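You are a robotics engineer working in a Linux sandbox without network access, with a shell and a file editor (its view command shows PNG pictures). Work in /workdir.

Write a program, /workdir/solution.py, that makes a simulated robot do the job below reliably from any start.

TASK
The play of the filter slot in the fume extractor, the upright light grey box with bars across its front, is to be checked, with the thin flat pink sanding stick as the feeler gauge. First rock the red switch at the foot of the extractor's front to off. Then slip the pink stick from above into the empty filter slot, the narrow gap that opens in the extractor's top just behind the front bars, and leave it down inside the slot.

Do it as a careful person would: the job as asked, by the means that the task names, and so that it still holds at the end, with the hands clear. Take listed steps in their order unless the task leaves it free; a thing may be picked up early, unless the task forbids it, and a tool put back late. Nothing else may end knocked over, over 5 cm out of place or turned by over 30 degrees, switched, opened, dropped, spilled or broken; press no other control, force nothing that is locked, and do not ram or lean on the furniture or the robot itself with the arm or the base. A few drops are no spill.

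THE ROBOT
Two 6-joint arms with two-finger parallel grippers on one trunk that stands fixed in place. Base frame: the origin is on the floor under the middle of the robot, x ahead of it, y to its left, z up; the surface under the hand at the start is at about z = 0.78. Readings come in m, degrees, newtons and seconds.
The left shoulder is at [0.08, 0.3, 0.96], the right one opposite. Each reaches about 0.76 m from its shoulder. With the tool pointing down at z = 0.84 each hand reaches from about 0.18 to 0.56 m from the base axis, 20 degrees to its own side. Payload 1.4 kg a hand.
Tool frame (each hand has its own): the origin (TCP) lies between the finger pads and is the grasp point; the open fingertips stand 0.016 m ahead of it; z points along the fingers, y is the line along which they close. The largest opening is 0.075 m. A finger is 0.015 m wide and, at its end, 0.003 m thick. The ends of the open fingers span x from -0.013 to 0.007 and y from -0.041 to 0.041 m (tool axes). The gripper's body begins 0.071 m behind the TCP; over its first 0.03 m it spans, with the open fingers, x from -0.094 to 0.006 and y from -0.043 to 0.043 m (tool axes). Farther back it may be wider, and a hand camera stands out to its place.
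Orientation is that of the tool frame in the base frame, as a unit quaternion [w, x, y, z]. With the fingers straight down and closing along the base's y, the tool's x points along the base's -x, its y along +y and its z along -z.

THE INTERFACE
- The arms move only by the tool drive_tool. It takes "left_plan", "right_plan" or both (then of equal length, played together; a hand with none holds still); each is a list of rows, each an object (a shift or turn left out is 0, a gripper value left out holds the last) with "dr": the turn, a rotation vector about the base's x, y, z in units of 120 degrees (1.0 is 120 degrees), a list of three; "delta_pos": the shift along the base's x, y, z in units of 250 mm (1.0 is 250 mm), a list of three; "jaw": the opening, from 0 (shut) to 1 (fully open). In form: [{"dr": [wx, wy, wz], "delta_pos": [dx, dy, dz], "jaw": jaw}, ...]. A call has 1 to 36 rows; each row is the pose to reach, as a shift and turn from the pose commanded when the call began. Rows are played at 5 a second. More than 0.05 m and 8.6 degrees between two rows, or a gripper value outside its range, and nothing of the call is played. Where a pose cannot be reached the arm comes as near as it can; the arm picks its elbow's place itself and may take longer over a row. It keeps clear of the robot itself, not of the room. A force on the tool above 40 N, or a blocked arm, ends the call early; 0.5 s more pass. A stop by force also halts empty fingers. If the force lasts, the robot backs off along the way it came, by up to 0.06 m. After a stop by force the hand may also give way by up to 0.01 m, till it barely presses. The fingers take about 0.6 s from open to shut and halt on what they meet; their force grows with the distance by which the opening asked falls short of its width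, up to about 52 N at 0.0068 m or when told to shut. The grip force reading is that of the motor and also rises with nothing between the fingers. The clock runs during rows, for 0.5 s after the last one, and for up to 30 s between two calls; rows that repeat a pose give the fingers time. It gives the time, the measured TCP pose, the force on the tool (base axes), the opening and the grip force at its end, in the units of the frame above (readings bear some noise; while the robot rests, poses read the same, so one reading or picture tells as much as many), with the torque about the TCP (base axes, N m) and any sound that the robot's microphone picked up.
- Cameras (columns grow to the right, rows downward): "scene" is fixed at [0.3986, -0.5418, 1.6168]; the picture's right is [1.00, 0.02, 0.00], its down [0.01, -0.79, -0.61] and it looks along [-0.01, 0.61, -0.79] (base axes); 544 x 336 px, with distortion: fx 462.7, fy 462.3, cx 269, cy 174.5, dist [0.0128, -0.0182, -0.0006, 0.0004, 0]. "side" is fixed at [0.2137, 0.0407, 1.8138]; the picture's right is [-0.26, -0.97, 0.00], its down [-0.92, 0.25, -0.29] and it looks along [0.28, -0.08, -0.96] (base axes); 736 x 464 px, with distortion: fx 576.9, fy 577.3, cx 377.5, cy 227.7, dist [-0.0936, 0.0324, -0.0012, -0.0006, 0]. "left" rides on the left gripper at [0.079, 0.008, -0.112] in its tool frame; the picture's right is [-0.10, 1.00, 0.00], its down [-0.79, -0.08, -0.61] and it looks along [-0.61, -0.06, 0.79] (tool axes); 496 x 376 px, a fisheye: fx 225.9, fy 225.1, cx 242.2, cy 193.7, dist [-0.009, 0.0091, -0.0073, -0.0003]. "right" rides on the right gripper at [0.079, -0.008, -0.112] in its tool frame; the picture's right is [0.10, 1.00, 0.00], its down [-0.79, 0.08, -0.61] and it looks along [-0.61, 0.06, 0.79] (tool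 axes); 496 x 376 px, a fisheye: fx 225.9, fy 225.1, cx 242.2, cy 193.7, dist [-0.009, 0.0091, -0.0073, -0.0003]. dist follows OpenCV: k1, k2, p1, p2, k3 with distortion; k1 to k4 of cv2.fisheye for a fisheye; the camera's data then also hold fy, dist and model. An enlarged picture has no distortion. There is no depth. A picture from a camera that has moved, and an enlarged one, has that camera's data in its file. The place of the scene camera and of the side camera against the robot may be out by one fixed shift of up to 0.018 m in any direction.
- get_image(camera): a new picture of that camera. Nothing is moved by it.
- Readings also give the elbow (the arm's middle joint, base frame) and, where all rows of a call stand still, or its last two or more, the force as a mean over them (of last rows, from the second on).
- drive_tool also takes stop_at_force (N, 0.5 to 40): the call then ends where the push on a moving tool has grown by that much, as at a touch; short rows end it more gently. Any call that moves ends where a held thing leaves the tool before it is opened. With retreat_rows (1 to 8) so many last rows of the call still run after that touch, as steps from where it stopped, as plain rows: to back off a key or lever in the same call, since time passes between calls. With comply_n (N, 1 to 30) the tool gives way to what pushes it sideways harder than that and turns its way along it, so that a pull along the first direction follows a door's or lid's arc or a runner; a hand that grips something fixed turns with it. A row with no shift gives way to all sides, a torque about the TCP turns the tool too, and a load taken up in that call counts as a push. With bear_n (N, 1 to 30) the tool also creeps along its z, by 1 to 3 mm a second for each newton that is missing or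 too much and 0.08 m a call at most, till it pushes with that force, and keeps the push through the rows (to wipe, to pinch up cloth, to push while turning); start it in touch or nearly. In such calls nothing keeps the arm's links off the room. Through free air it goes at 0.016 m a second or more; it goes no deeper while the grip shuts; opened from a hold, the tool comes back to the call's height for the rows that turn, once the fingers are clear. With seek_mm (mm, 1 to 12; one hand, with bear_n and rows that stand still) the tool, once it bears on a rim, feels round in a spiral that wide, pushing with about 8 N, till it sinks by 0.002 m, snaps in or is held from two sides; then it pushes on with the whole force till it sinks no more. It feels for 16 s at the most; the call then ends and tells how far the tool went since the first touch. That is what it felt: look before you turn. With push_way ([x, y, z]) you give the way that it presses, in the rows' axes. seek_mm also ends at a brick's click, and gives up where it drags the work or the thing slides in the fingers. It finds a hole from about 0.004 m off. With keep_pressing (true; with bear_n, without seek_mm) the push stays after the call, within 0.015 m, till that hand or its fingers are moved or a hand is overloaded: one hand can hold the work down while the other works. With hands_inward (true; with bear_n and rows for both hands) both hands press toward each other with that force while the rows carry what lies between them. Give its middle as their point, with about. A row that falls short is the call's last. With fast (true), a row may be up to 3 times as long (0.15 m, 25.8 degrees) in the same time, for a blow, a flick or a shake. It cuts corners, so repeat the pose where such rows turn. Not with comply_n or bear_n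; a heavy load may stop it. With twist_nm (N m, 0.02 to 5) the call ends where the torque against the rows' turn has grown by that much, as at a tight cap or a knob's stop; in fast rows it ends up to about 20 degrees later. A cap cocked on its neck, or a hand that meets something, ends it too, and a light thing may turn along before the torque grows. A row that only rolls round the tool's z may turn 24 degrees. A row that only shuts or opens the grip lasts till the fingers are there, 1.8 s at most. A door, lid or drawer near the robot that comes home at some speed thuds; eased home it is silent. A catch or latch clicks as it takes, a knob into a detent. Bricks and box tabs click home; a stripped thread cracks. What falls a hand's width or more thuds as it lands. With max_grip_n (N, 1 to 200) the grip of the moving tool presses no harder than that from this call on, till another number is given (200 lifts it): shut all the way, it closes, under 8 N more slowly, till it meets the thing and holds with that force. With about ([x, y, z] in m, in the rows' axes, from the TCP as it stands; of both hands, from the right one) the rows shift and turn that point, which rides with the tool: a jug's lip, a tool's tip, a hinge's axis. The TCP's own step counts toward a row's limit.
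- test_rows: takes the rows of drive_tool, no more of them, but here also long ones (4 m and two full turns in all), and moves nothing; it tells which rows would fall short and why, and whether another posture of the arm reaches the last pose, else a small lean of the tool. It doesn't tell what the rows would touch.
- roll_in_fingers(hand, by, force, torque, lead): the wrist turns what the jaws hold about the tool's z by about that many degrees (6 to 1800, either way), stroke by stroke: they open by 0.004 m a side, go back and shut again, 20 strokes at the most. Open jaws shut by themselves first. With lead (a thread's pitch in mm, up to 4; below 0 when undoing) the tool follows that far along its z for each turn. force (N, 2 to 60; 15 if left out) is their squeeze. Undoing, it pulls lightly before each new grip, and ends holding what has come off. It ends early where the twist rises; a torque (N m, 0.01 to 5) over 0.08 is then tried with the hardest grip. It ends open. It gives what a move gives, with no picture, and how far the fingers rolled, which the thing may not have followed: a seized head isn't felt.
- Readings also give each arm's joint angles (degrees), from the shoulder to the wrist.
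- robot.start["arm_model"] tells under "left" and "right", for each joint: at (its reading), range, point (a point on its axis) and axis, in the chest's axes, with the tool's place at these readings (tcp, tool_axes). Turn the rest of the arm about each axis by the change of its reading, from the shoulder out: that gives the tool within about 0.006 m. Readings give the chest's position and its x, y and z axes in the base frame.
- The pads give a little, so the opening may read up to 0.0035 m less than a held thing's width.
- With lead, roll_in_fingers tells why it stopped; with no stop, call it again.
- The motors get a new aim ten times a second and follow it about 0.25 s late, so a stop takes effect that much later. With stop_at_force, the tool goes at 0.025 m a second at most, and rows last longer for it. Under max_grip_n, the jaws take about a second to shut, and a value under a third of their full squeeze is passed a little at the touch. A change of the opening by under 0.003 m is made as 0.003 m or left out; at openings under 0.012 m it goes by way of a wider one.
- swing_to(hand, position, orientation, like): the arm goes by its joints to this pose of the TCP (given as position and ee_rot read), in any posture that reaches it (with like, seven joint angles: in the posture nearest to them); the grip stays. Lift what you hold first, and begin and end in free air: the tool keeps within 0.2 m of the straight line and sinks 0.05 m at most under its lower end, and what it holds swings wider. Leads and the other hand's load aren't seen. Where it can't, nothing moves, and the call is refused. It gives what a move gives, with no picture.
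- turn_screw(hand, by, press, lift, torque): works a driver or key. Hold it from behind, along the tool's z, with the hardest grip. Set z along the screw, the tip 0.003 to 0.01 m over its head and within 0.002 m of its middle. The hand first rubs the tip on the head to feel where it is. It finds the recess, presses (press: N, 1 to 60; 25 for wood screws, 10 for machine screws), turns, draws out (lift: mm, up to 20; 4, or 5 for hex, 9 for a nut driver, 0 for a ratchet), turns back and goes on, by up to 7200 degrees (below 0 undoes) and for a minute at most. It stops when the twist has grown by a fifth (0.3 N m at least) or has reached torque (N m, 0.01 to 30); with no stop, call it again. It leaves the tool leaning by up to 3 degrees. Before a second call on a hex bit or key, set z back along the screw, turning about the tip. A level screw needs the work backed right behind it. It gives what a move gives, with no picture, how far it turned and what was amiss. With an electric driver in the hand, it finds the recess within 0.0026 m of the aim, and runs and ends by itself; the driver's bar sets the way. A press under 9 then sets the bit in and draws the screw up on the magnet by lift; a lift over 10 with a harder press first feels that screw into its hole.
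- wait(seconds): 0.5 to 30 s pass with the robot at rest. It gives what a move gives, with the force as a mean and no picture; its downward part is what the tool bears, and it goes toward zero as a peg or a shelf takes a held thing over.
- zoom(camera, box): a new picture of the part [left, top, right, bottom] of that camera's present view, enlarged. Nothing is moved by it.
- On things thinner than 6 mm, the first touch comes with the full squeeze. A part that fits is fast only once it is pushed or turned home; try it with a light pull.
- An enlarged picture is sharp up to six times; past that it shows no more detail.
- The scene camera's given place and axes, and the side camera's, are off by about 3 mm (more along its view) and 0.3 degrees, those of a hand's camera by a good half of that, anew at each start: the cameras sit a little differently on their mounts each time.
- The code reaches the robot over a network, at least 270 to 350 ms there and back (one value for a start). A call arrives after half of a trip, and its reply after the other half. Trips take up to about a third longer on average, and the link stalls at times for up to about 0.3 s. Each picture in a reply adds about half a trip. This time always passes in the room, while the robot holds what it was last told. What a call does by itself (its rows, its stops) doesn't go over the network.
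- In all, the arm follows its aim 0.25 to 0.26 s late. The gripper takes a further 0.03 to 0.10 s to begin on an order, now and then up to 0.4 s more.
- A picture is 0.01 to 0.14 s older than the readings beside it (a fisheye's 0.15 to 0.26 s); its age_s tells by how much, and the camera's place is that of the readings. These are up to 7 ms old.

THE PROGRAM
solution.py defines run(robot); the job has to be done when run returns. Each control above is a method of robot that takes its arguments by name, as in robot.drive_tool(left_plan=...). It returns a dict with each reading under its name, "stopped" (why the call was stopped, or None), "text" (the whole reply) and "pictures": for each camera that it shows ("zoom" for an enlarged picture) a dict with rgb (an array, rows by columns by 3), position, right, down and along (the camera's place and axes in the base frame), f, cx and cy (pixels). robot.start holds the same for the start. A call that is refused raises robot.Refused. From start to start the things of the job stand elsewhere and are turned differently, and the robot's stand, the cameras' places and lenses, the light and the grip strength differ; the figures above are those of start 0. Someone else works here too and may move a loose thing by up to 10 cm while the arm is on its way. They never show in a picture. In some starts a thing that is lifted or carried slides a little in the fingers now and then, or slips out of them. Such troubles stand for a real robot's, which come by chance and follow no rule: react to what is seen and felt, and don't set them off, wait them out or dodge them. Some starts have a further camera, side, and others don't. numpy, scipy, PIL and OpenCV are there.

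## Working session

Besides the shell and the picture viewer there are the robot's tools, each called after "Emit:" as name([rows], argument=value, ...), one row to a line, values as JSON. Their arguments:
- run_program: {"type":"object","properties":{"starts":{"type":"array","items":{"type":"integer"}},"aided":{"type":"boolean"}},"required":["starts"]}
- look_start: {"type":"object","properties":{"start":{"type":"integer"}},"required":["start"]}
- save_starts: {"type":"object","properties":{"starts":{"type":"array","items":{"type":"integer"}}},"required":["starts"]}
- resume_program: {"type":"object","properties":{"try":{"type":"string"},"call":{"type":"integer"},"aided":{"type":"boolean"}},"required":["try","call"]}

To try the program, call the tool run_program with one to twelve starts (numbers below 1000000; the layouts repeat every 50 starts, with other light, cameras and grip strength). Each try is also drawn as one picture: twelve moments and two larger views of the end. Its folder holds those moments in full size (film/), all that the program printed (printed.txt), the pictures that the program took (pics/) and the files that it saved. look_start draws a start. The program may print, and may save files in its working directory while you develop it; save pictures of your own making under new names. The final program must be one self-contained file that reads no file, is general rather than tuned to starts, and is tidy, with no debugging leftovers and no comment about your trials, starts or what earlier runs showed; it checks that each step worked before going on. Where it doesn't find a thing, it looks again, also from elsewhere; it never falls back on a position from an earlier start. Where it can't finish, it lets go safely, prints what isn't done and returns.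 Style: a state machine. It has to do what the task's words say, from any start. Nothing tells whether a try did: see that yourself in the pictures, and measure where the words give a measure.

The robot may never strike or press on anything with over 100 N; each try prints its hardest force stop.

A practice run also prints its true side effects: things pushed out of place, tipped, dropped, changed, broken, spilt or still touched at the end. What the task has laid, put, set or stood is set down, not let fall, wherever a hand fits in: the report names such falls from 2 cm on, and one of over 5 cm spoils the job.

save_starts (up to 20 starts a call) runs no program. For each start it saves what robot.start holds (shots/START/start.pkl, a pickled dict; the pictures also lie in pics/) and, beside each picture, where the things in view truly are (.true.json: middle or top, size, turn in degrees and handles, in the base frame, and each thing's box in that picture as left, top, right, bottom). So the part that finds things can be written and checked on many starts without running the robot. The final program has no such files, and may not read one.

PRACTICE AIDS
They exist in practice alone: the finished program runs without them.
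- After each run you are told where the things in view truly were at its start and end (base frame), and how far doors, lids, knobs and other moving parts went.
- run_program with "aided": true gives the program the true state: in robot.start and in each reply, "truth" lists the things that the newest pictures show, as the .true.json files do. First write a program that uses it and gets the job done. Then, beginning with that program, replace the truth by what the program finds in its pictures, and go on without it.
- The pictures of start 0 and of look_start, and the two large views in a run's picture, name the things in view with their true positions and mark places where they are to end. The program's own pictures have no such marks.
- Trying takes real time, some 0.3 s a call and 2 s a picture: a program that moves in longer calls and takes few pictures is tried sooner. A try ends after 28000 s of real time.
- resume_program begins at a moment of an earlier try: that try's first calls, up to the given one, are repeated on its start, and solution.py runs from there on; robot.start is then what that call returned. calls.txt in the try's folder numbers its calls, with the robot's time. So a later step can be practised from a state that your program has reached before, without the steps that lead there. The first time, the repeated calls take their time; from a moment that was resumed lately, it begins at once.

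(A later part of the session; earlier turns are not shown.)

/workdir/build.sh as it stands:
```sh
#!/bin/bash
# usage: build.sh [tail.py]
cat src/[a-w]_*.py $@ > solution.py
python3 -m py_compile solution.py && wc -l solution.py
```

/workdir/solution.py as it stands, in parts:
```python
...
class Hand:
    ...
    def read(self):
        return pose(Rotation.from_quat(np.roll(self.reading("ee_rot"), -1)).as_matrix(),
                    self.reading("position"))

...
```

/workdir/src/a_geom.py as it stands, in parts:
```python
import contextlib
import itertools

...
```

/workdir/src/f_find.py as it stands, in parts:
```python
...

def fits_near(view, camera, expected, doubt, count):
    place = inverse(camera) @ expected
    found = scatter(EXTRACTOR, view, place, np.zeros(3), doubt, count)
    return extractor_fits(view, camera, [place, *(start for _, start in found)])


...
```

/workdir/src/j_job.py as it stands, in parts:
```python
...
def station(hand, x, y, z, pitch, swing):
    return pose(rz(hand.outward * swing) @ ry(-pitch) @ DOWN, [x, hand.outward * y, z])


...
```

```bash
cd /workdir && cat src/i_plan.py src/j_job.py; cat tail.py
```

```text
# --------------------------------------------------------------------------
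# Choosing grasps
# --------------------------------------------------------------------------

FINGERTIP = np.array([0.0, 0.0, 0.016])
OPENING = 0.042                         # of the fingers on their way round the stick
OVERHANG = 0.012                        # of the stick's end beyond the fingertips' middle
HOVER = 0.026                           # height over a grasp from which it is aimed
END_GRASPS = [(OVERHANG - HALF[0], lean) for lean in (15, 10, 5)]
SHIFT_GRASPS = list(itertools.product((0.0, -0.02, 0.02, -0.04, 0.04, -0.058, 0.058),
                                      (15, 0, -15, -30, -40)))


def grasp_pose(along, lean):
    """The tool in the stick's axes: fingertips on the bench, camera toward the stick's +x end."""
    attitude = rz(180) @ ry(lean) @ DOWN
    height = 0.004 * abs(np.sin(np.radians(lean))) - HALF[2]
    return pose(attitude, [along, 0, height] - attitude @ FINGERTIP)


def both_ways(stick):
    return [stick, stick @ pose(rz(180))]


def above(hand, tool, height):
    """A pose raised by a height, leaning outward where the wrist needs that."""
    lifted = shifted(tool, height * UP)
    axis = unit(np.cross(tool[:3, 3] - hand.linkage.points[0], UP))
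    for lean in range(0, 41, 4):
        raised = turned(lifted, turn(lean * axis), lifted[:3, 3])
        if hand.linkage.leeway(hand.as_read(raised)) > 2:
            return raised
    return lifted


def ease(hand, extractor, tool):
    """The reach and room that a pose on the bench leaves: 0 too little, 0.5 fair, 1 ample."""
    leeway = hand.linkage.leeway(hand.as_read(tool))
    if leeway < 0:
        return 0.0
    room = clearances(hand, extractor, hand.linkage.solve(hand.as_read(tool)), OPENING)[0]
    marks = 0.0, 0.5, 1.0
    return min(np.interp(leeway, (2, 7, 17), marks), np.interp(room, (0.006, 0.022, 0.038), marks))


def slot_pose(extractor, load, y, swing, height):
    """The tool that holds the stick upright over the slot's middle, its foot at a height."""
    middle = [SLOT_MIDDLE, y, height + HALF[0]]
    return extractor @ pose(rz(swing) @ ry(90) @ rx(180), middle) @ inverse(load)


def slot_entry(hand, extractor, load):
    """Where along the slot, and how swung about its length, the stick goes in best; or None."""
    for swing, y in itertools.product((0, -8, -16, -24), (0.02, 0.035, 0.05)):
        entry = hand.outward * y, hand.outward * swing
        if all(hand.linkage.leeway(hand.as_read(slot_pose(extractor, load, *entry, height))) > 8
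               for height in (CASE[1][2] + 0.04, SLOT[0][2])):
            return entry
    return None


def end_grasp(hand, extractor, stick):
    """A grasp of the stick's end that suits the slot: (stick, grasp, None), or None."""
    for along, lean in END_GRASPS:
        grasp = grasp_pose(along, lean)
        way = max(both_ways(stick), key=lambda way: ease(hand, extractor, way @ grasp))
        if (ease(hand, extractor, way @ grasp) >= 0.5
                and slot_entry(hand, extractor, inverse(grasp))):
            return way, grasp, None
    return None


def handy_spots(hand, extractor):
    """Poses on the free front strip of the bench where a hand can take the stick by its end."""
    spots = [extractor @ pose(rz(hand.outward * yaw), [x, hand.outward * y, HALF[2]])
             for x, y, yaw in itertools.product((-0.05, -0.08, -0.11), (0.2, 0.24, 0.28),
                                                (-75, -90, -105, -120))]
    grasp = grasp_pose(*END_GRASPS[0])
    return [spot for spot in spots if ease(hand, extractor, spot @ grasp) > 0.9]


def nearest_spot(hand, extractor, spots, stick, grasp):
    """The spot, of those that a grasp can reach, to which the stick has the least way; or None."""
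    def effort(spot):
        step = inverse(stick) @ spot
        return np.linalg.norm(step[:3, 3]) + np.linalg.norm(turn_of(step[:3, :3])) / 1000

    targets = sorted((way for spot in spots for way in both_ways(spot)), key=effort)
    return next((spot for least in (0.9, 0.55) for spot in targets
                 if ease(hand, extractor, spot @ grasp) > least), None)


def shift_grasp(hand, extractor, stick):
    """A grasp that can bring the stick to a handy spot: (stick, grasp, spot), or None."""
    options = []
    for way, (along, lean) in itertools.product(both_ways(stick), SHIFT_GRASPS):
        grasp = grasp_pose(along, lean)
        spare = ease(hand, extractor, way @ grasp)
        if spare > 0:
            options.append((spare - 4 * abs(along) - abs(lean) / 300, way, grasp))
    spots = handy_spots(hand, extractor)
    for _, way, grasp in sorted(options, key=lambda option: -option[0]):
        spot = nearest_spot(hand, extractor, spots, way, grasp)
        if spot is not None:
            return way, grasp, spot
    return None


# --------------------------------------------------------------------------
# The job
# --------------------------------------------------------------------------

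# Poses near the robot from which a hand looks over the bench: (x, y outward, z, pitch, swing).
LOOKOUTS = [(0.31, 0.25, 1.04, 45, -18), (0.31, 0.2, 1.0, 25, -20), (0.28, 0.3, 1.06, 50, -40),
            (0.28, 0.3, 1.06, 45, 10), (0.28, 0.14, 1.0, 15, -30)]
PARKED = (0.26, 0.36, 1.0, 30, 0)
OVER_TOP = 0.245                        # height of the stick's foot on its way over the extractor
MOST_SETBACKS = 10
MOST_STATES = 120


def station(hand, x, y, z, pitch, swing):
    return pose(rz(hand.outward * swing) @ ry(-pitch) @ DOWN, [x, hand.outward * y, z])


class Job:
    """A state machine: each state does one step, checks it and returns the next state."""

    def __init__(self, robot):
        self.link = Link(robot)
        self.left, self.right = Hand(self.link, "left"), Hand(self.link, "right")
        self.hand = self.left           # the hand at work on the stick
        self.extractor = None           # its pose, to which all else is related
        self.stick = self.grasp = self.spot = self.entry = None
        self.switched_off = self.slotted = False

    def run(self):
        state, setbacks = self.draw_back, 0
        for _ in range(MOST_STATES):
            try:
                state = state()
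            except Setback as setback:
                print(f"Setback in {state.__name__}: {setback}.")
                state, setbacks = self.recover, setbacks + 1
            if state is None or setbacks > MOST_SETBACKS:
                break
        self.finish()

    # ---- Looking and getting about

    def sight(self, hand, least=GOOD_FIT):
        """Look with a hand and correct it by the extractor: (view, its pose there or None)."""
        view = hand.look()
        clear = view.clear.copy()
        if hand.load is not None:
            view.hide(carry(inverse(hand.mount) @ hand.load, corners(-HALF, HALF)), 5)
        place = find_extractor(view, hand.camera(), self.extractor, least)
        view.clear = clear
        if place is None:
            return view, None
        tool = inverse(hand.mount @ place)
        if self.extractor is None or not hand.near(self.extractor @ tool, 0.04, 10):
            facing = levelled(hand.camera() @ place)[:3, :3]
            self.extractor = pose(facing, hand.pose()[:3, 3] - facing @ tool[:3, 3])
        hand.correct(self.extractor @ inverse(place))
        return view, place

    def must_sight(self, hand):
        view, place = self.sight(hand, FAIR_FIT)
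        if place is None:
            raise Setback("the extractor is not where it was")
        return view, place

    def go_to(self, hand, post):
        """Take an empty hand to a lookout or to its parking place."""
        goal = station(hand, *post)
        if self.extractor is None:
            hand.move(goal)
        elif not hand.near(goal, 0.03, 6):
            travel(hand, self.extractor, goal)

    # ---- The extractor and its switch

    def draw_back(self):
        for hand in (self.left, self.right):
            here = hand.pose()
            hand.move(pose(here[:3, :3], [min(here[0, 3], 0.3), here[1, 3], 0.95]), 0.0)
        return self.seek_extractor

    def seek_extractor(self):
        for lookout, hand in itertools.product(LOOKOUTS, (self.right, self.left)):
            self.go_to(hand, lookout)
            if self.sight(hand, FAIR_FIT)[1] is not None:
                return self.switch_off
        self.extractor = None
        raise Setback("the extractor was not found")

    def read_switch(self, hand):
        """The switch's tilt as a hand sees it, or None."""
        view, place = self.must_sight(hand)
        angle = rocker_angle(hand.look_closer(view, carry(place, [ROCKER_PIVOT]), 45), place)
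        return rocker_angle(view, place) if angle is None else angle

    def switch_off(self):
        hand = self.right if carry(self.extractor, ROCKER_PIVOT)[1] < 0.03 else self.left
        attitude = ry(-45) @ DOWN @ rz(90 * hand.outward)
        tip = FINGERTIP + [-0.001, 0.002 * hand.outward, 0]

        def aim(x, z):
            return self.extractor @ pose(attitude, [x, ROCKER_PIVOT[1], z] - attitude @ tip)

        def reached():
            return carry(inverse(self.extractor) @ hand.pose(), tip)

        def press(height):
            hand.move(aim(-0.078, height + 0.002))
            self.must_sight(hand)
            for _ in range(12):
                if reached()[0] < -0.062:
                    hand.move(aim(reached()[0] + 0.003, height + 0.002))
            resting = hand.reading("force")
            for _ in range(14):
                rise = np.clip(height - reached()[2], -0.001, 0.002)
                hand.step(self.extractor[:3, :3] @ [0.003, 0, rise])
                if ("click" in self.link.reading["text"] or reached()[0] > -0.048
                        or np.linalg.norm(hand.reading("force") - resting) > 9):
                    break
            hand.move(aim(-0.085, 0.02))

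        travel(hand, self.extractor, aim(-0.125, 0.08), 0.0)
        self.must_sight(hand)
        for height in (0.0125, 0.0145, 0.011, None):
            hand.move(aim(-0.095, 0.04))
            angle = self.read_switch(hand)
            if angle is not None and angle < -ROCKER_ON / 4:
                break
            if height is None:
                raise Setback("the switch did not go over")
            press(height)
        self.switched_off = True
        self.go_to(hand, PARKED)
        return None if self.slotted else self.seek_stick

    # ---- Picking up the stick

    def spot_stick(self, view, camera, expected=None):
        """The pose of the stick where a view shows it on the bench, or None."""
        place = find_stick(view, inverse(camera) @ self.extractor)
        if place is None and expected is not None:
            place = fit_lying(view, inverse(camera) @ expected)
        if place is None:
            return None
        level = self.extractor[2, 3] + HALF[2]
        middle = view.on_level(view.project(place[:3, 3]), level, camera)[0]
        stick = levelled(pose((camera @ place)[:3, :3], middle))
        core = carry(inverse(self.extractor) @ stick, 0.8 * SPINE)
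        return stick if box_distance(core, *CASE).min() > 0 else None

    def seek_stick(self):
        for hand in (self.left, self.right):
            for lookout in LOOKOUTS[1:] + LOOKOUTS[:1]:
                self.go_to(hand, lookout)
                self.stick = self.spot_stick(self.sight(hand)[0], hand.camera())
                if self.stick is not None:
                    return self.choose_grasp
            self.go_to(hand, PARKED)
        for name in sorted({"scene", "side"} & set(self.link.robot.start["pictures"])):
            view = View(self.link.call("get_image", camera=name)["pictures"][name])
            self.stick = self.spot_stick(view, view.frame)
            if self.stick is not None:
                return self.choose_grasp
        raise Setback("the pink stick was not found")

    def choose_grasp(self):
        for hand, other in itertools.permutations((self.left, self.right)):
            plan = (end_grasp(hand, self.extractor, self.stick)
                    or shift_grasp(hand, self.extractor, self.stick))
            if plan is not None:
                self.hand, (self.stick, self.grasp, self.spot) = hand, plan
                self.go_to(other, PARKED)
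                return self.close_in
        raise Setback("no hand can take the stick where it lies")

    def close_in(self):
        hand = self.hand
        travel(hand, self.extractor, above(hand, self.stick @ self.grasp, 0.08), OPENING)
        seen = self.spot_stick(self.sight(hand)[0], hand.camera(), self.stick)
        if seen is None:
            raise Setback("the stick is not where it was")
        seen = max(both_ways(seen), key=lambda way: way[:3, 0] @ self.stick[:3, 0])
        step, self.stick = inverse(self.stick) @ seen, seen
        if np.linalg.norm(step[:2, 3]) > 0.025 or abs(heading(step[:3, 0])) > 10:
            return self.choose_grasp
        for height in (0.05, HOVER):
            hand.settle(above(hand, self.stick @ self.grasp, height), 0.004, 1.5, 3)
            place = fit_lying(hand.look(), inverse(hand.camera()) @ self.stick)
            if place is None:
                raise Setback("the stick is no longer under the hand")
            hand.offset[2] += self.stick[2, 3] - (hand.camera() @ place)[2, 3]
            self.stick = levelled(hand.camera() @ place)
        return self.take

    def touch_down(self, hand, goal, doubt):
        """Lower a hand onto the bench, whose height is known within `doubt`, and note it."""
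        hand.settle(above(hand, goal, doubt - 0.002), 0.002, 1.0, 3)
        for _ in range(25):
            before = hand.miss(goal)[0][2]
            hand.move(above(hand, goal, -before - 0.005))
            rest, push = hand.miss(goal)[0][2], hand.reading("force")[2]
            touches = push > 4.5 and rest - before < 0.003 or push > 9
            if touches and abs(rest) < doubt:
                hand.offset[2] += rest
                return
            if touches or rest > doubt:
                break
        raise Setback("the hand did not find the bench where it should be")

    def take(self):
        hand = self.hand
        self.touch_down(hand, self.stick @ self.grasp, 0.024)
        hand.step(0 * UP, 0.0, 3)
        if abs(hand.reading("width") - 2 * HALF[1]) > 0.005:
            hand.step(0.003 * UP, OPENING, 3)
            raise Setback("the fingers missed the stick")
        hand.load = inverse(self.grasp)
        hand.settle(above(hand, hand.pose(), 0.04), 0.012, 3.0)
        self.see_load(hand, hand.look())
        if self.spot is not None:
            return self.lay_handy
        if abs(carry(inverse(hand.load), FINGERTIP)[0] + HALF[0] - OVERHANG) > 0.009:
            raise Setback("the fingers hold the stick badly")
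        return self.bring_to_slot

    def see_load(self, hand, view, ends=True):
        """Measure how the stick sits in the fingers; without `ends`, only how it is swung."""
        pivot = carry(inverse(hand.mount), FINGERTIP)
        place = fit_held(view, inverse(hand.mount) @ hand.load, pivot, range(-24, 25, 8))
        if place is None:
            raise Setback("the stick is not where the fingers took it")
        closer = hand.look_closer(view, carry(place, corners(-HALF, HALF)), 25)
        finer = fit_held(closer, place, pivot)
        load = hand.mount @ (place if finer is None else finer)
        if not ends:
            slid = carry(inverse(load), FINGERTIP) - carry(inverse(hand.load), FINGERTIP)
            load = load @ pose(place=[slid[0], 0, 0])
        hand.load = load

    def lay_handy(self):
        hand = self.hand
        goal = self.spot @ inverse(hand.load)
        travel(hand, self.extractor, above(hand, goal, 0.05))
        self.touch_down(hand, goal, 0.032)
        hand.load = None
        hand.step(0 * UP, OPENING, 3)
        hand.settle(above(hand, hand.pose(), 0.06), 0.012, 3.0)
        self.stick = self.spot
        return self.choose_grasp

    # ---- Putting it into the slot

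    def over_slot(self, height, back=0.0):
        tool = slot_pose(self.extractor, self.hand.load, *self.entry, height)
        return shifted(tool, -back * self.extractor[:3, 0])

    def foot(self):
        """The held stick's lower end, in the extractor's axes."""
        return carry(inverse(self.extractor) @ self.hand.pose() @ self.hand.load, [HALF[0], 0, 0])

    def bring_to_slot(self):
        hand = self.hand
        self.entry = slot_entry(hand, self.extractor, hand.load)
        if self.entry is None:
            raise Setback("the slot is out of reach with this grasp")
        travel(hand, self.extractor, self.over_slot(0.09, 0.08))
        self.see_load(hand, self.must_sight(hand)[0], ends=False)
        hand.settle(self.over_slot(0.11, 0.06), 0.005)
        self.must_sight(hand)
        hand.settle(self.over_slot(OVER_TOP, 0.06), 0.008, 2.0)
        self.see_load(hand, hand.look())
        hand.move(self.over_slot(OVER_TOP))
        return self.lower

    def sink(self, height):
        """Lower the upright stick in short steps that keep it on the slot's middle."""
        hand, stalled = self.hand, 0.0
        for _ in range(16):
            aside, _, foot = self.foot() - [SLOT_MIDDLE, 0, 0]
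            if abs(aside) > 0.012 and foot < TOP_BAR[2]:
                raise Setback("the stick has missed the slot")
            astray = abs(aside) > 0.003 or not hand.near(self.over_slot(foot), 0.01, 1.5)
            if foot < height + 0.002 and not astray:
                return
            asked = min(foot - height, 0.001 if astray else 0.009)
            stopped = hand.move(self.over_slot(foot - asked))
            stalled = stalled + asked if foot - self.foot()[2] < 0.002 else 0.0
            if stopped or stalled > 0.022 or np.any(np.abs(hand.reading("force")) > [18, 18, 10]):
                break
        raise Setback("the stick does not go down freely")

    def lower(self):
        hand = self.hand
        self.sink(0.218)
        self.see_load(hand, hand.look())
        self.sink(0.218)
        for height in (0.192, 0.165, 0.125, 0.08):
            self.sink(height)
            self.see_load(hand, self.sight(hand)[0], ends=False)
        for _ in range(8):
            gap = carry(inverse(hand.pose()) @ self.extractor, TOP_BAR + [0, self.entry[0], 0])[0]
            if gap < 0.009:
                break
            hand.move(self.over_slot(self.foot()[2] - min(gap - 0.007, 0.007)))
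        self.must_sight(hand)
        if abs(self.foot()[0] - SLOT_MIDDLE) > 0.012 or self.foot()[2] > SLOT[0][2] + 0.035:
            raise Setback("the stick is not down in the slot")
        return self.let_go

    def let_go(self):
        hand = self.hand
        hand.load = None
        hand.step(0 * UP, 0.034, 3)
        clear = shifted(hand.pose(), 0.03 * UP)
        hand.move(clear, pace=0.006)
        hand.settle(clear, 0.012, 3.0)
        hand.move(shifted(clear, -0.08 * self.extractor[:3, 0]))
        return self.check

    def check(self):
        """See from the front whether the stick is in the slot and the switch still off."""
        self.go_to(self.hand, PARKED)
        for hand in (self.right, self.left):
            self.go_to(hand, LOOKOUTS[0])
            view, place = self.sight(hand, FAIR_FIT)
            if place is not None:
                closer = hand.look_closer(view, carry(place, corners(*CASE)), 5)
                self.slotted = stick_in_slot(closer, place)
            if self.slotted:
                self.switched_off = (self.read_switch(hand) or 0) < ROCKER_ON / 2
                return None if self.switched_off else self.switch_off
            self.go_to(hand, PARKED)
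        return self.seek_stick

    # ---- When a step hasn't worked out

    def recover(self):
        """Get clear; a stick that is still held is laid down, to be taken anew."""
        hand = self.hand
        if hand.load is None:
            for hand in (self.left, self.right):
                if self.extractor is not None and clearances(
                        hand, self.extractor, hand.angles(), OPENING).min() < 0.04:
                    clear = shifted(above(hand, hand.pose(), 0.05), -0.015 * self.extractor[:3, 0])
                    hand.settle(clear, 0.012, 3.0)
            return self.check if self.switched_off else self.seek_extractor
        if self.entry is not None and box_distance(self.foot(), CASE[0], CASE[1] + 0.1 * UP) < 0.02:
            for height in np.linspace(self.foot()[2], OVER_TOP, 7)[1:]:
                hand.move(shifted(hand.pose(), (height - self.foot()[2]) * UP), pace=0.01)
            hand.move(self.over_slot(OVER_TOP, 0.08))
        self.spot = nearest_spot(hand, self.extractor, handy_spots(hand, self.extractor),
                                 hand.pose() @ hand.load, inverse(hand.load))
        if self.spot is None:
            hand.load = inverse(self.grasp)
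            raise Setback("there is no place to lay the stick as it is held")
        return self.lay_handy

    def finish(self):
        """Lay down what is still held, take the hands clear and tell what is not done."""
        for _ in range(3):
            with contextlib.suppress(Setback):
                if not (self.switched_off and self.slotted) and self.recover() == self.lay_handy:
                    self.lay_handy()
                for hand in (self.left, self.right):
                    self.go_to(hand, PARKED)
                break
        if not self.switched_off:
            print("Not done: the extractor is not switched off.")
        if not self.slotted:
            print("Not done: the pink stick is not seen in the filter slot.")


def run(robot):
    Job(robot).run()


# ======== development only ========
import pickle as _pk, time as _time, traceback as _tb
_plain_run = run
def run(robot):
    np.set_printoptions(precision=1,suppress=True,linewidth=220)
    LOG=open('log.txt','w');data=[];J=[]
    def log(*a): print(*a,file=LOG,flush=True)
    def inE(T):
        E=inverse(J[0].extractor)@T;return E
    def stick_truth(link):
        t=[t for t in link.reading.get('truth',[]) if t['name']=='sanding stick'];e=[t for t in link.reading.get('truth',[]) if t['name']=='fume extractor']
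        if e: J[1:]=[pose(rz(e[0]['yaw']+90),[*e[0]['centre'][:2],.78])]
        if not t or len(J)<2: return ''
        t=min(t,key=lambda t:carry(inverse(J[1]),t['centre'])[0])
        c=carry(inverse(J[1]),t['centre'])
        return '' if c[0]>.06 and c[1]<0 else f"TRUE {c*1000} yaw {t['yaw']-3} tilt {t['tilt']} foot {(t['foot_top_z'][0]-.78)*1000:.0f}"
    _call=Link.call
    def call(self,name,**a):
        r=_call(self,name,**a)
        if name=='drive_tool' and J:
            side='left' if 'left_plan' in a else 'right';h=getattr(J[0],side)
            T=h.pose() if J[0].extractor is None else inE(h.pose())
            snd=[l for l in r['text'].split('\n') if l.startswith('heard')]
            ld='' if h.load is None else f"foot {carry(T@h.load,[HALF[0],0,0])*1000} ax {(T@h.load)[:3,0]*57.3}"
            log(f"  {r['t']:.0f}s {side[0]} n{len(a[side+'_plan'])} tip",carry(T,FINGERTIP)*1000,'F',np.array(r[side+'_force']),'w %.1f g %.0f'%(r[side+'_width']*1000,r[side+'_grip_force']),ld,r['stopped'] or '',*snd)
        return r
    Link.call=call
    _look=Hand.look
    def look(h,box=None):
        V=_look(h,box)
        data.append(dict(tag=state[0],side=h.side,cam=h.camera(),TE=J[0].extractor,mount=h.mount,w=h.reading('width'),load=h.load,stick=J[0].stick,truth=h.link.reading.get('truth'),
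            V=dict(rgb=V.rgb,f=V.focal[0],fy=V.focal[1],cx=V.centre[0],cy=V.centre[1],model=V.model,dist=V.dist,right=V.frame[:3,0],down=V.frame[:3,1],along=V.frame[:3,2],position=V.frame[:3,3])))
        log(f'  look {len(data)-1}',h.side[0],box or '',stick_truth(h.link))
        return V
    Hand.look=look
    _cor=Hand.correct
    def correct(h,c): _cor(h,c);log('    fix',h.offset*1000,turn_of(h.twist))
    Hand.correct=correct
    state=['']
    def wrap(name):
        f=getattr(Job,name)
        def g(self,*a,**k):
            if not J: J.append(self)
            if not a and not k and name not in('run','foot'):
                state[0]=name
                ex=''
                if self.stick is not None and name in('choose_grasp','close_in','take'):
                    E=inE(self.stick);ex=f"stick {E[:3,3]*1000} {heading(E[:3,0]):.0f}"
                    if name=='close_in': ex+=f" grasp {carry(self.grasp,FINGERTIP)[0]*1000:.0f} lean {np.degrees(np.arcsin(self.grasp[0,2])):.0f} {'direct' if self.spot is None else 'shift'}"
                log('==',name,ex)
            try: r=f(self,*a,**k)
            except Setback as e:
                log('!! setback',name,e);raise
            if name=='check': log('    slotted',self.slotted)
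            if name=='read_switch': log('    rocker',r)
            if name=='see_load':
                h=a[0];E=inE(h.pose()@h.load);S=inverse(h.load)
                log('    load tip',carry(S,FINGERTIP)*1000,'lean %.1f'%np.degrees(np.arcsin(S[0,2])),'side %.1f'%np.degrees(np.arcsin(S[0,1])),'centre',E[:3,3]*1000,'ax',E[:3,0]*57.3)
            return r
        g.__name__=name;setattr(Job,name,g)
    for n,f in list(vars(Job).items()):
        if callable(f) and not n.startswith('_') and not isinstance(f,staticmethod): wrap(n)
    t0=_time.process_time()
    try: _plain_run(robot)
    except Exception: log(_tb.format_exc());raise
    finally:
        log('cpu',round(_time.process_time()-t0));_pk.dump(data,open('views.pkl','wb'))
```

```bash
cd /workdir && mkdir -p old && rm -rf old/src_018 && cp -r src old/src_018 && ./build.sh && awk 'length>100{print FILENAME": "FNR": "length}' solution.py; python3 -m pyflakes solution.py 2>&1 | head; python3 -m pycodestyle --max-line-length=100 solution.py 2>&1 | head -20
python3 - <<'E'
import ast,re
s=open('/workdir/solution.py').read()
t=ast.parse(s)
names=set()
for n in ast.walk(t):
    if isinstance(n,(ast.FunctionDef,ast.ClassDef)): names.add(n.name)
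for n in t.body:
    if isinstance(n,ast.Assign):
        for x in ast.walk(n.targets[0]):
            if isinstance(x,ast.Name): names.add(x.id)
for n in ast.walk(t):
    if isinstance(n,ast.Attribute) and isinstance(n.ctx,ast.Store): names.add(n.attr)
print([n for n in sorted(names) if len(re.findall(r'\b'+n+r'\b',s))<2])
print('no docstring:',[n.name for n in ast.walk(t) if isinstance(n,(ast.FunctionDef,ast.ClassDef)) and not ast.get_docstring(n)])
print(re.findall(r'\n\n\n\n',s).__len__(), s[-60:].__repr__())
E
grep -n "#" solution.py | grep -v -- "-----"
```

```text
1379 solution.py
python3.13: No module named pyflakes
python3.13: No module named pycodestyle
[]
no docstring: ['rx', 'ry', 'rz', 'pose', 'inverse', 'carry', 'shifted', 'turned', 'unit', 'squared_up', 'heading', 'corners', 'box_distance', 'red_mask', 'fits_near', 'levelled', 'both_ways', 'station', 'run', '__init__', '__init__', '__init__', 'pink_area', '__init__', '__init__', 'call', '__init__', 'reading', 'angles', 'read', 'as_true', 'as_read', 'pose', 'camera', 'near', 'room', 'shortfall', 'effort', '__init__', 'run', 'must_sight', 'draw_back', 'seek_extractor', 'switch_off', 'seek_stick', 'choose_grasp', 'close_in', 'take', 'lay_handy', 'over_slot', 'bring_to_slot', 'lower', 'let_go', 'aim', 'reached', 'press']
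0 'n the filter slot.")\n\n\ndef run(robot):\n    Job(robot).run()\n'
10:# Geometry
14:DOWN = np.diag([-1.0, 1.0, -1.0])       # the tool with its fingers straight down
92:# Pictures
214:# Fitting a known shape to the edges in a picture
388:# The things of the job
391:BENCH = 0.78                            # rough height of the bench, for the first looks
393:# The extractor's axes: origin under its middle, x from its front to its back, z up.
409:ROCKER_ON = 12.0                        # degrees about y; off is as far the other way
411:# The stick's axes: origin in its middle, x along it, z up as it lies.
414:STICK_FACE = HALF + [0, 0.00015, 0]     # its upper face as a picture shows it, with the white rim
431:# Finding things
434:FAIR_FIT, GOOD_FIT, SURE_FIT = 0.42, 0.5, 0.56      # shares of a shape's edges that are borne out
649:# The arms
729:        self.load = None                # the held stick's pose in the tool's axes
817:# Room to move
820:# Balls (x, y, z, radius in the tool's axes) round the gripper's body, motor and camera.
825:# The same round one finger, with y counted from its pad.
829:# What the arms keep off, as boxes in the extractor's axes: the extractor itself, and the crowded
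830:# parts of the bench behind it and farther off to its sides.
899:# Choosing grasps
903:OPENING = 0.042                         # of the fingers on their way round the stick
904:OVERHANG = 0.012                        # of the stick's end beyond the fingertips' middle
905:HOVER = 0.026                           # height over a grasp from which it is aimed
1007:# The job
1010:# Poses near the robot from which a hand looks over the bench: (x, y outward, z, pitch, swing).
1014:OVER_TOP = 0.245                        # height of the stick's foot on its way over the extractor
1029:        self.hand = self.left           # the hand at work on the stick
1030:        self.extractor = None           # its pose, to which all else is related
1046:    # ---- Looking and getting about
1079:    # ---- The extractor and its switch
1141:    # ---- Picking up the stick
1256:    # ---- Putting it into the slot
1340:    # ---- When a step hasn't worked out
```

```bash
cd /workdir && python3 - <<'E'
import re
def sub(path, pairs):
    s=open(path).read()
    for a,b in pairs:
        assert s.count(a)==1,(path,a,s.count(a))
        s=s.replace(a,b)
    open(path,'w').write(s)
sub('src/a_geom.py',[("import contextlib\n",'''"""Switch the fume extractor off, then leave the pink sanding stick down in its filter slot.

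The extractor's known shape is fitted to the hand cameras' pictures. Each fit corrects the arm's
readings, so that all moves are made relative to the extractor. The states of the job are

    draw_back > seek_extractor > switch_off > seek_stick > choose_grasp > close_in > take
    > bring_to_slot > lower > let_go > check

with lay_handy between take and choose_grasp where the stick has to be taken anew, and recover
after any step that hasn't worked out. Poses are 4 x 4 matrices; units are m, degrees and N.
"""

import contextlib
''')])
def doc(name,text,args="self"):
    return (f"    def {name}({args}):\n", f'    def {name}({args}):\n        """{text}"""\n')
sub('src/j_job.py',[
 doc('draw_back',"Raise both hands toward the robot, with the fingers shut."),
 doc('seek_extractor',"Look from one place after another till a hand sees the extractor."),
 doc('switch_off',"Press the rocker's lower half with a fingertip till a picture shows it off."),
 doc('seek_stick',"Look over the bench with each hand, then with the fixed cameras."),
 doc('choose_grasp',"Choose a hand and a grasp: for the slot, or else for bringing the stick nearer."),
 doc('close_in',"Come down over the stick, looking again at each height."),
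 doc('take',"Grip the stick on the bench, lift it and see how it is held."),
 doc('lay_handy',"Set the held stick down where its end can be taken."),
 doc('bring_to_slot',"Stand the stick upright before the extractor, then raise it over the slot."),
 doc('lower',"Lower the stick into the slot till the fingers are just above the top bar."),
 doc('let_go',"Open the fingers and draw them up and away."),
 doc('over_slot',"The tool with the stick's foot at a height over the slot, or so far before it.","self, height, back=0.0"),
])
sub('src/j_job.py',[("def station(hand, x, y, z, pitch, swing):\n",'def station(hand, x, y, z, pitch, swing):\n    """The tool\'s pose at a lookout or parking place, mirrored for the right hand."""\n')])
sub('src/f_find.py',[("def fits_near(view, camera, expected, doubt, count):\n",'def fits_near(view, camera, expected, doubt, count):\n    """The extractor\'s fits round the pose at which it is expected."""\n')])
E
./build.sh && awk 'length>100{print FILENAME": "FNR": "length}' solution.py; head -25 solution.py; tail -5 solution.py
```

```text
1405 solution.py
"""Switch the fume extractor off, then leave the pink sanding stick down in its filter slot.

The extractor's known shape is fitted to the hand cameras' pictures. Each fit corrects the arm's
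readings, so that all moves are made relative to the extractor. The states of the job are

    draw_back > seek_extractor > switch_off > seek_stick > choose_grasp > close_in > take
    > bring_to_slot > lower > let_go > check

with lay_handy between take and choose_grasp where the stick has to be taken anew, and recover
after any step that hasn't worked out. Poses are 4 x 4 matrices; units are m, degrees and N.
"""

import contextlib
import itertools

import cv2
import numpy as np
from scipy.linalg import block_diag
from scipy.spatial.transform import Rotation

# --------------------------------------------------------------------------
# Geometry
# --------------------------------------------------------------------------

UP = np.array([0.0, 0.0, 1.0])
            print("Not done: the pink stick is not seen in the filter slot.")


def run(robot):
    Job(robot).run()
```

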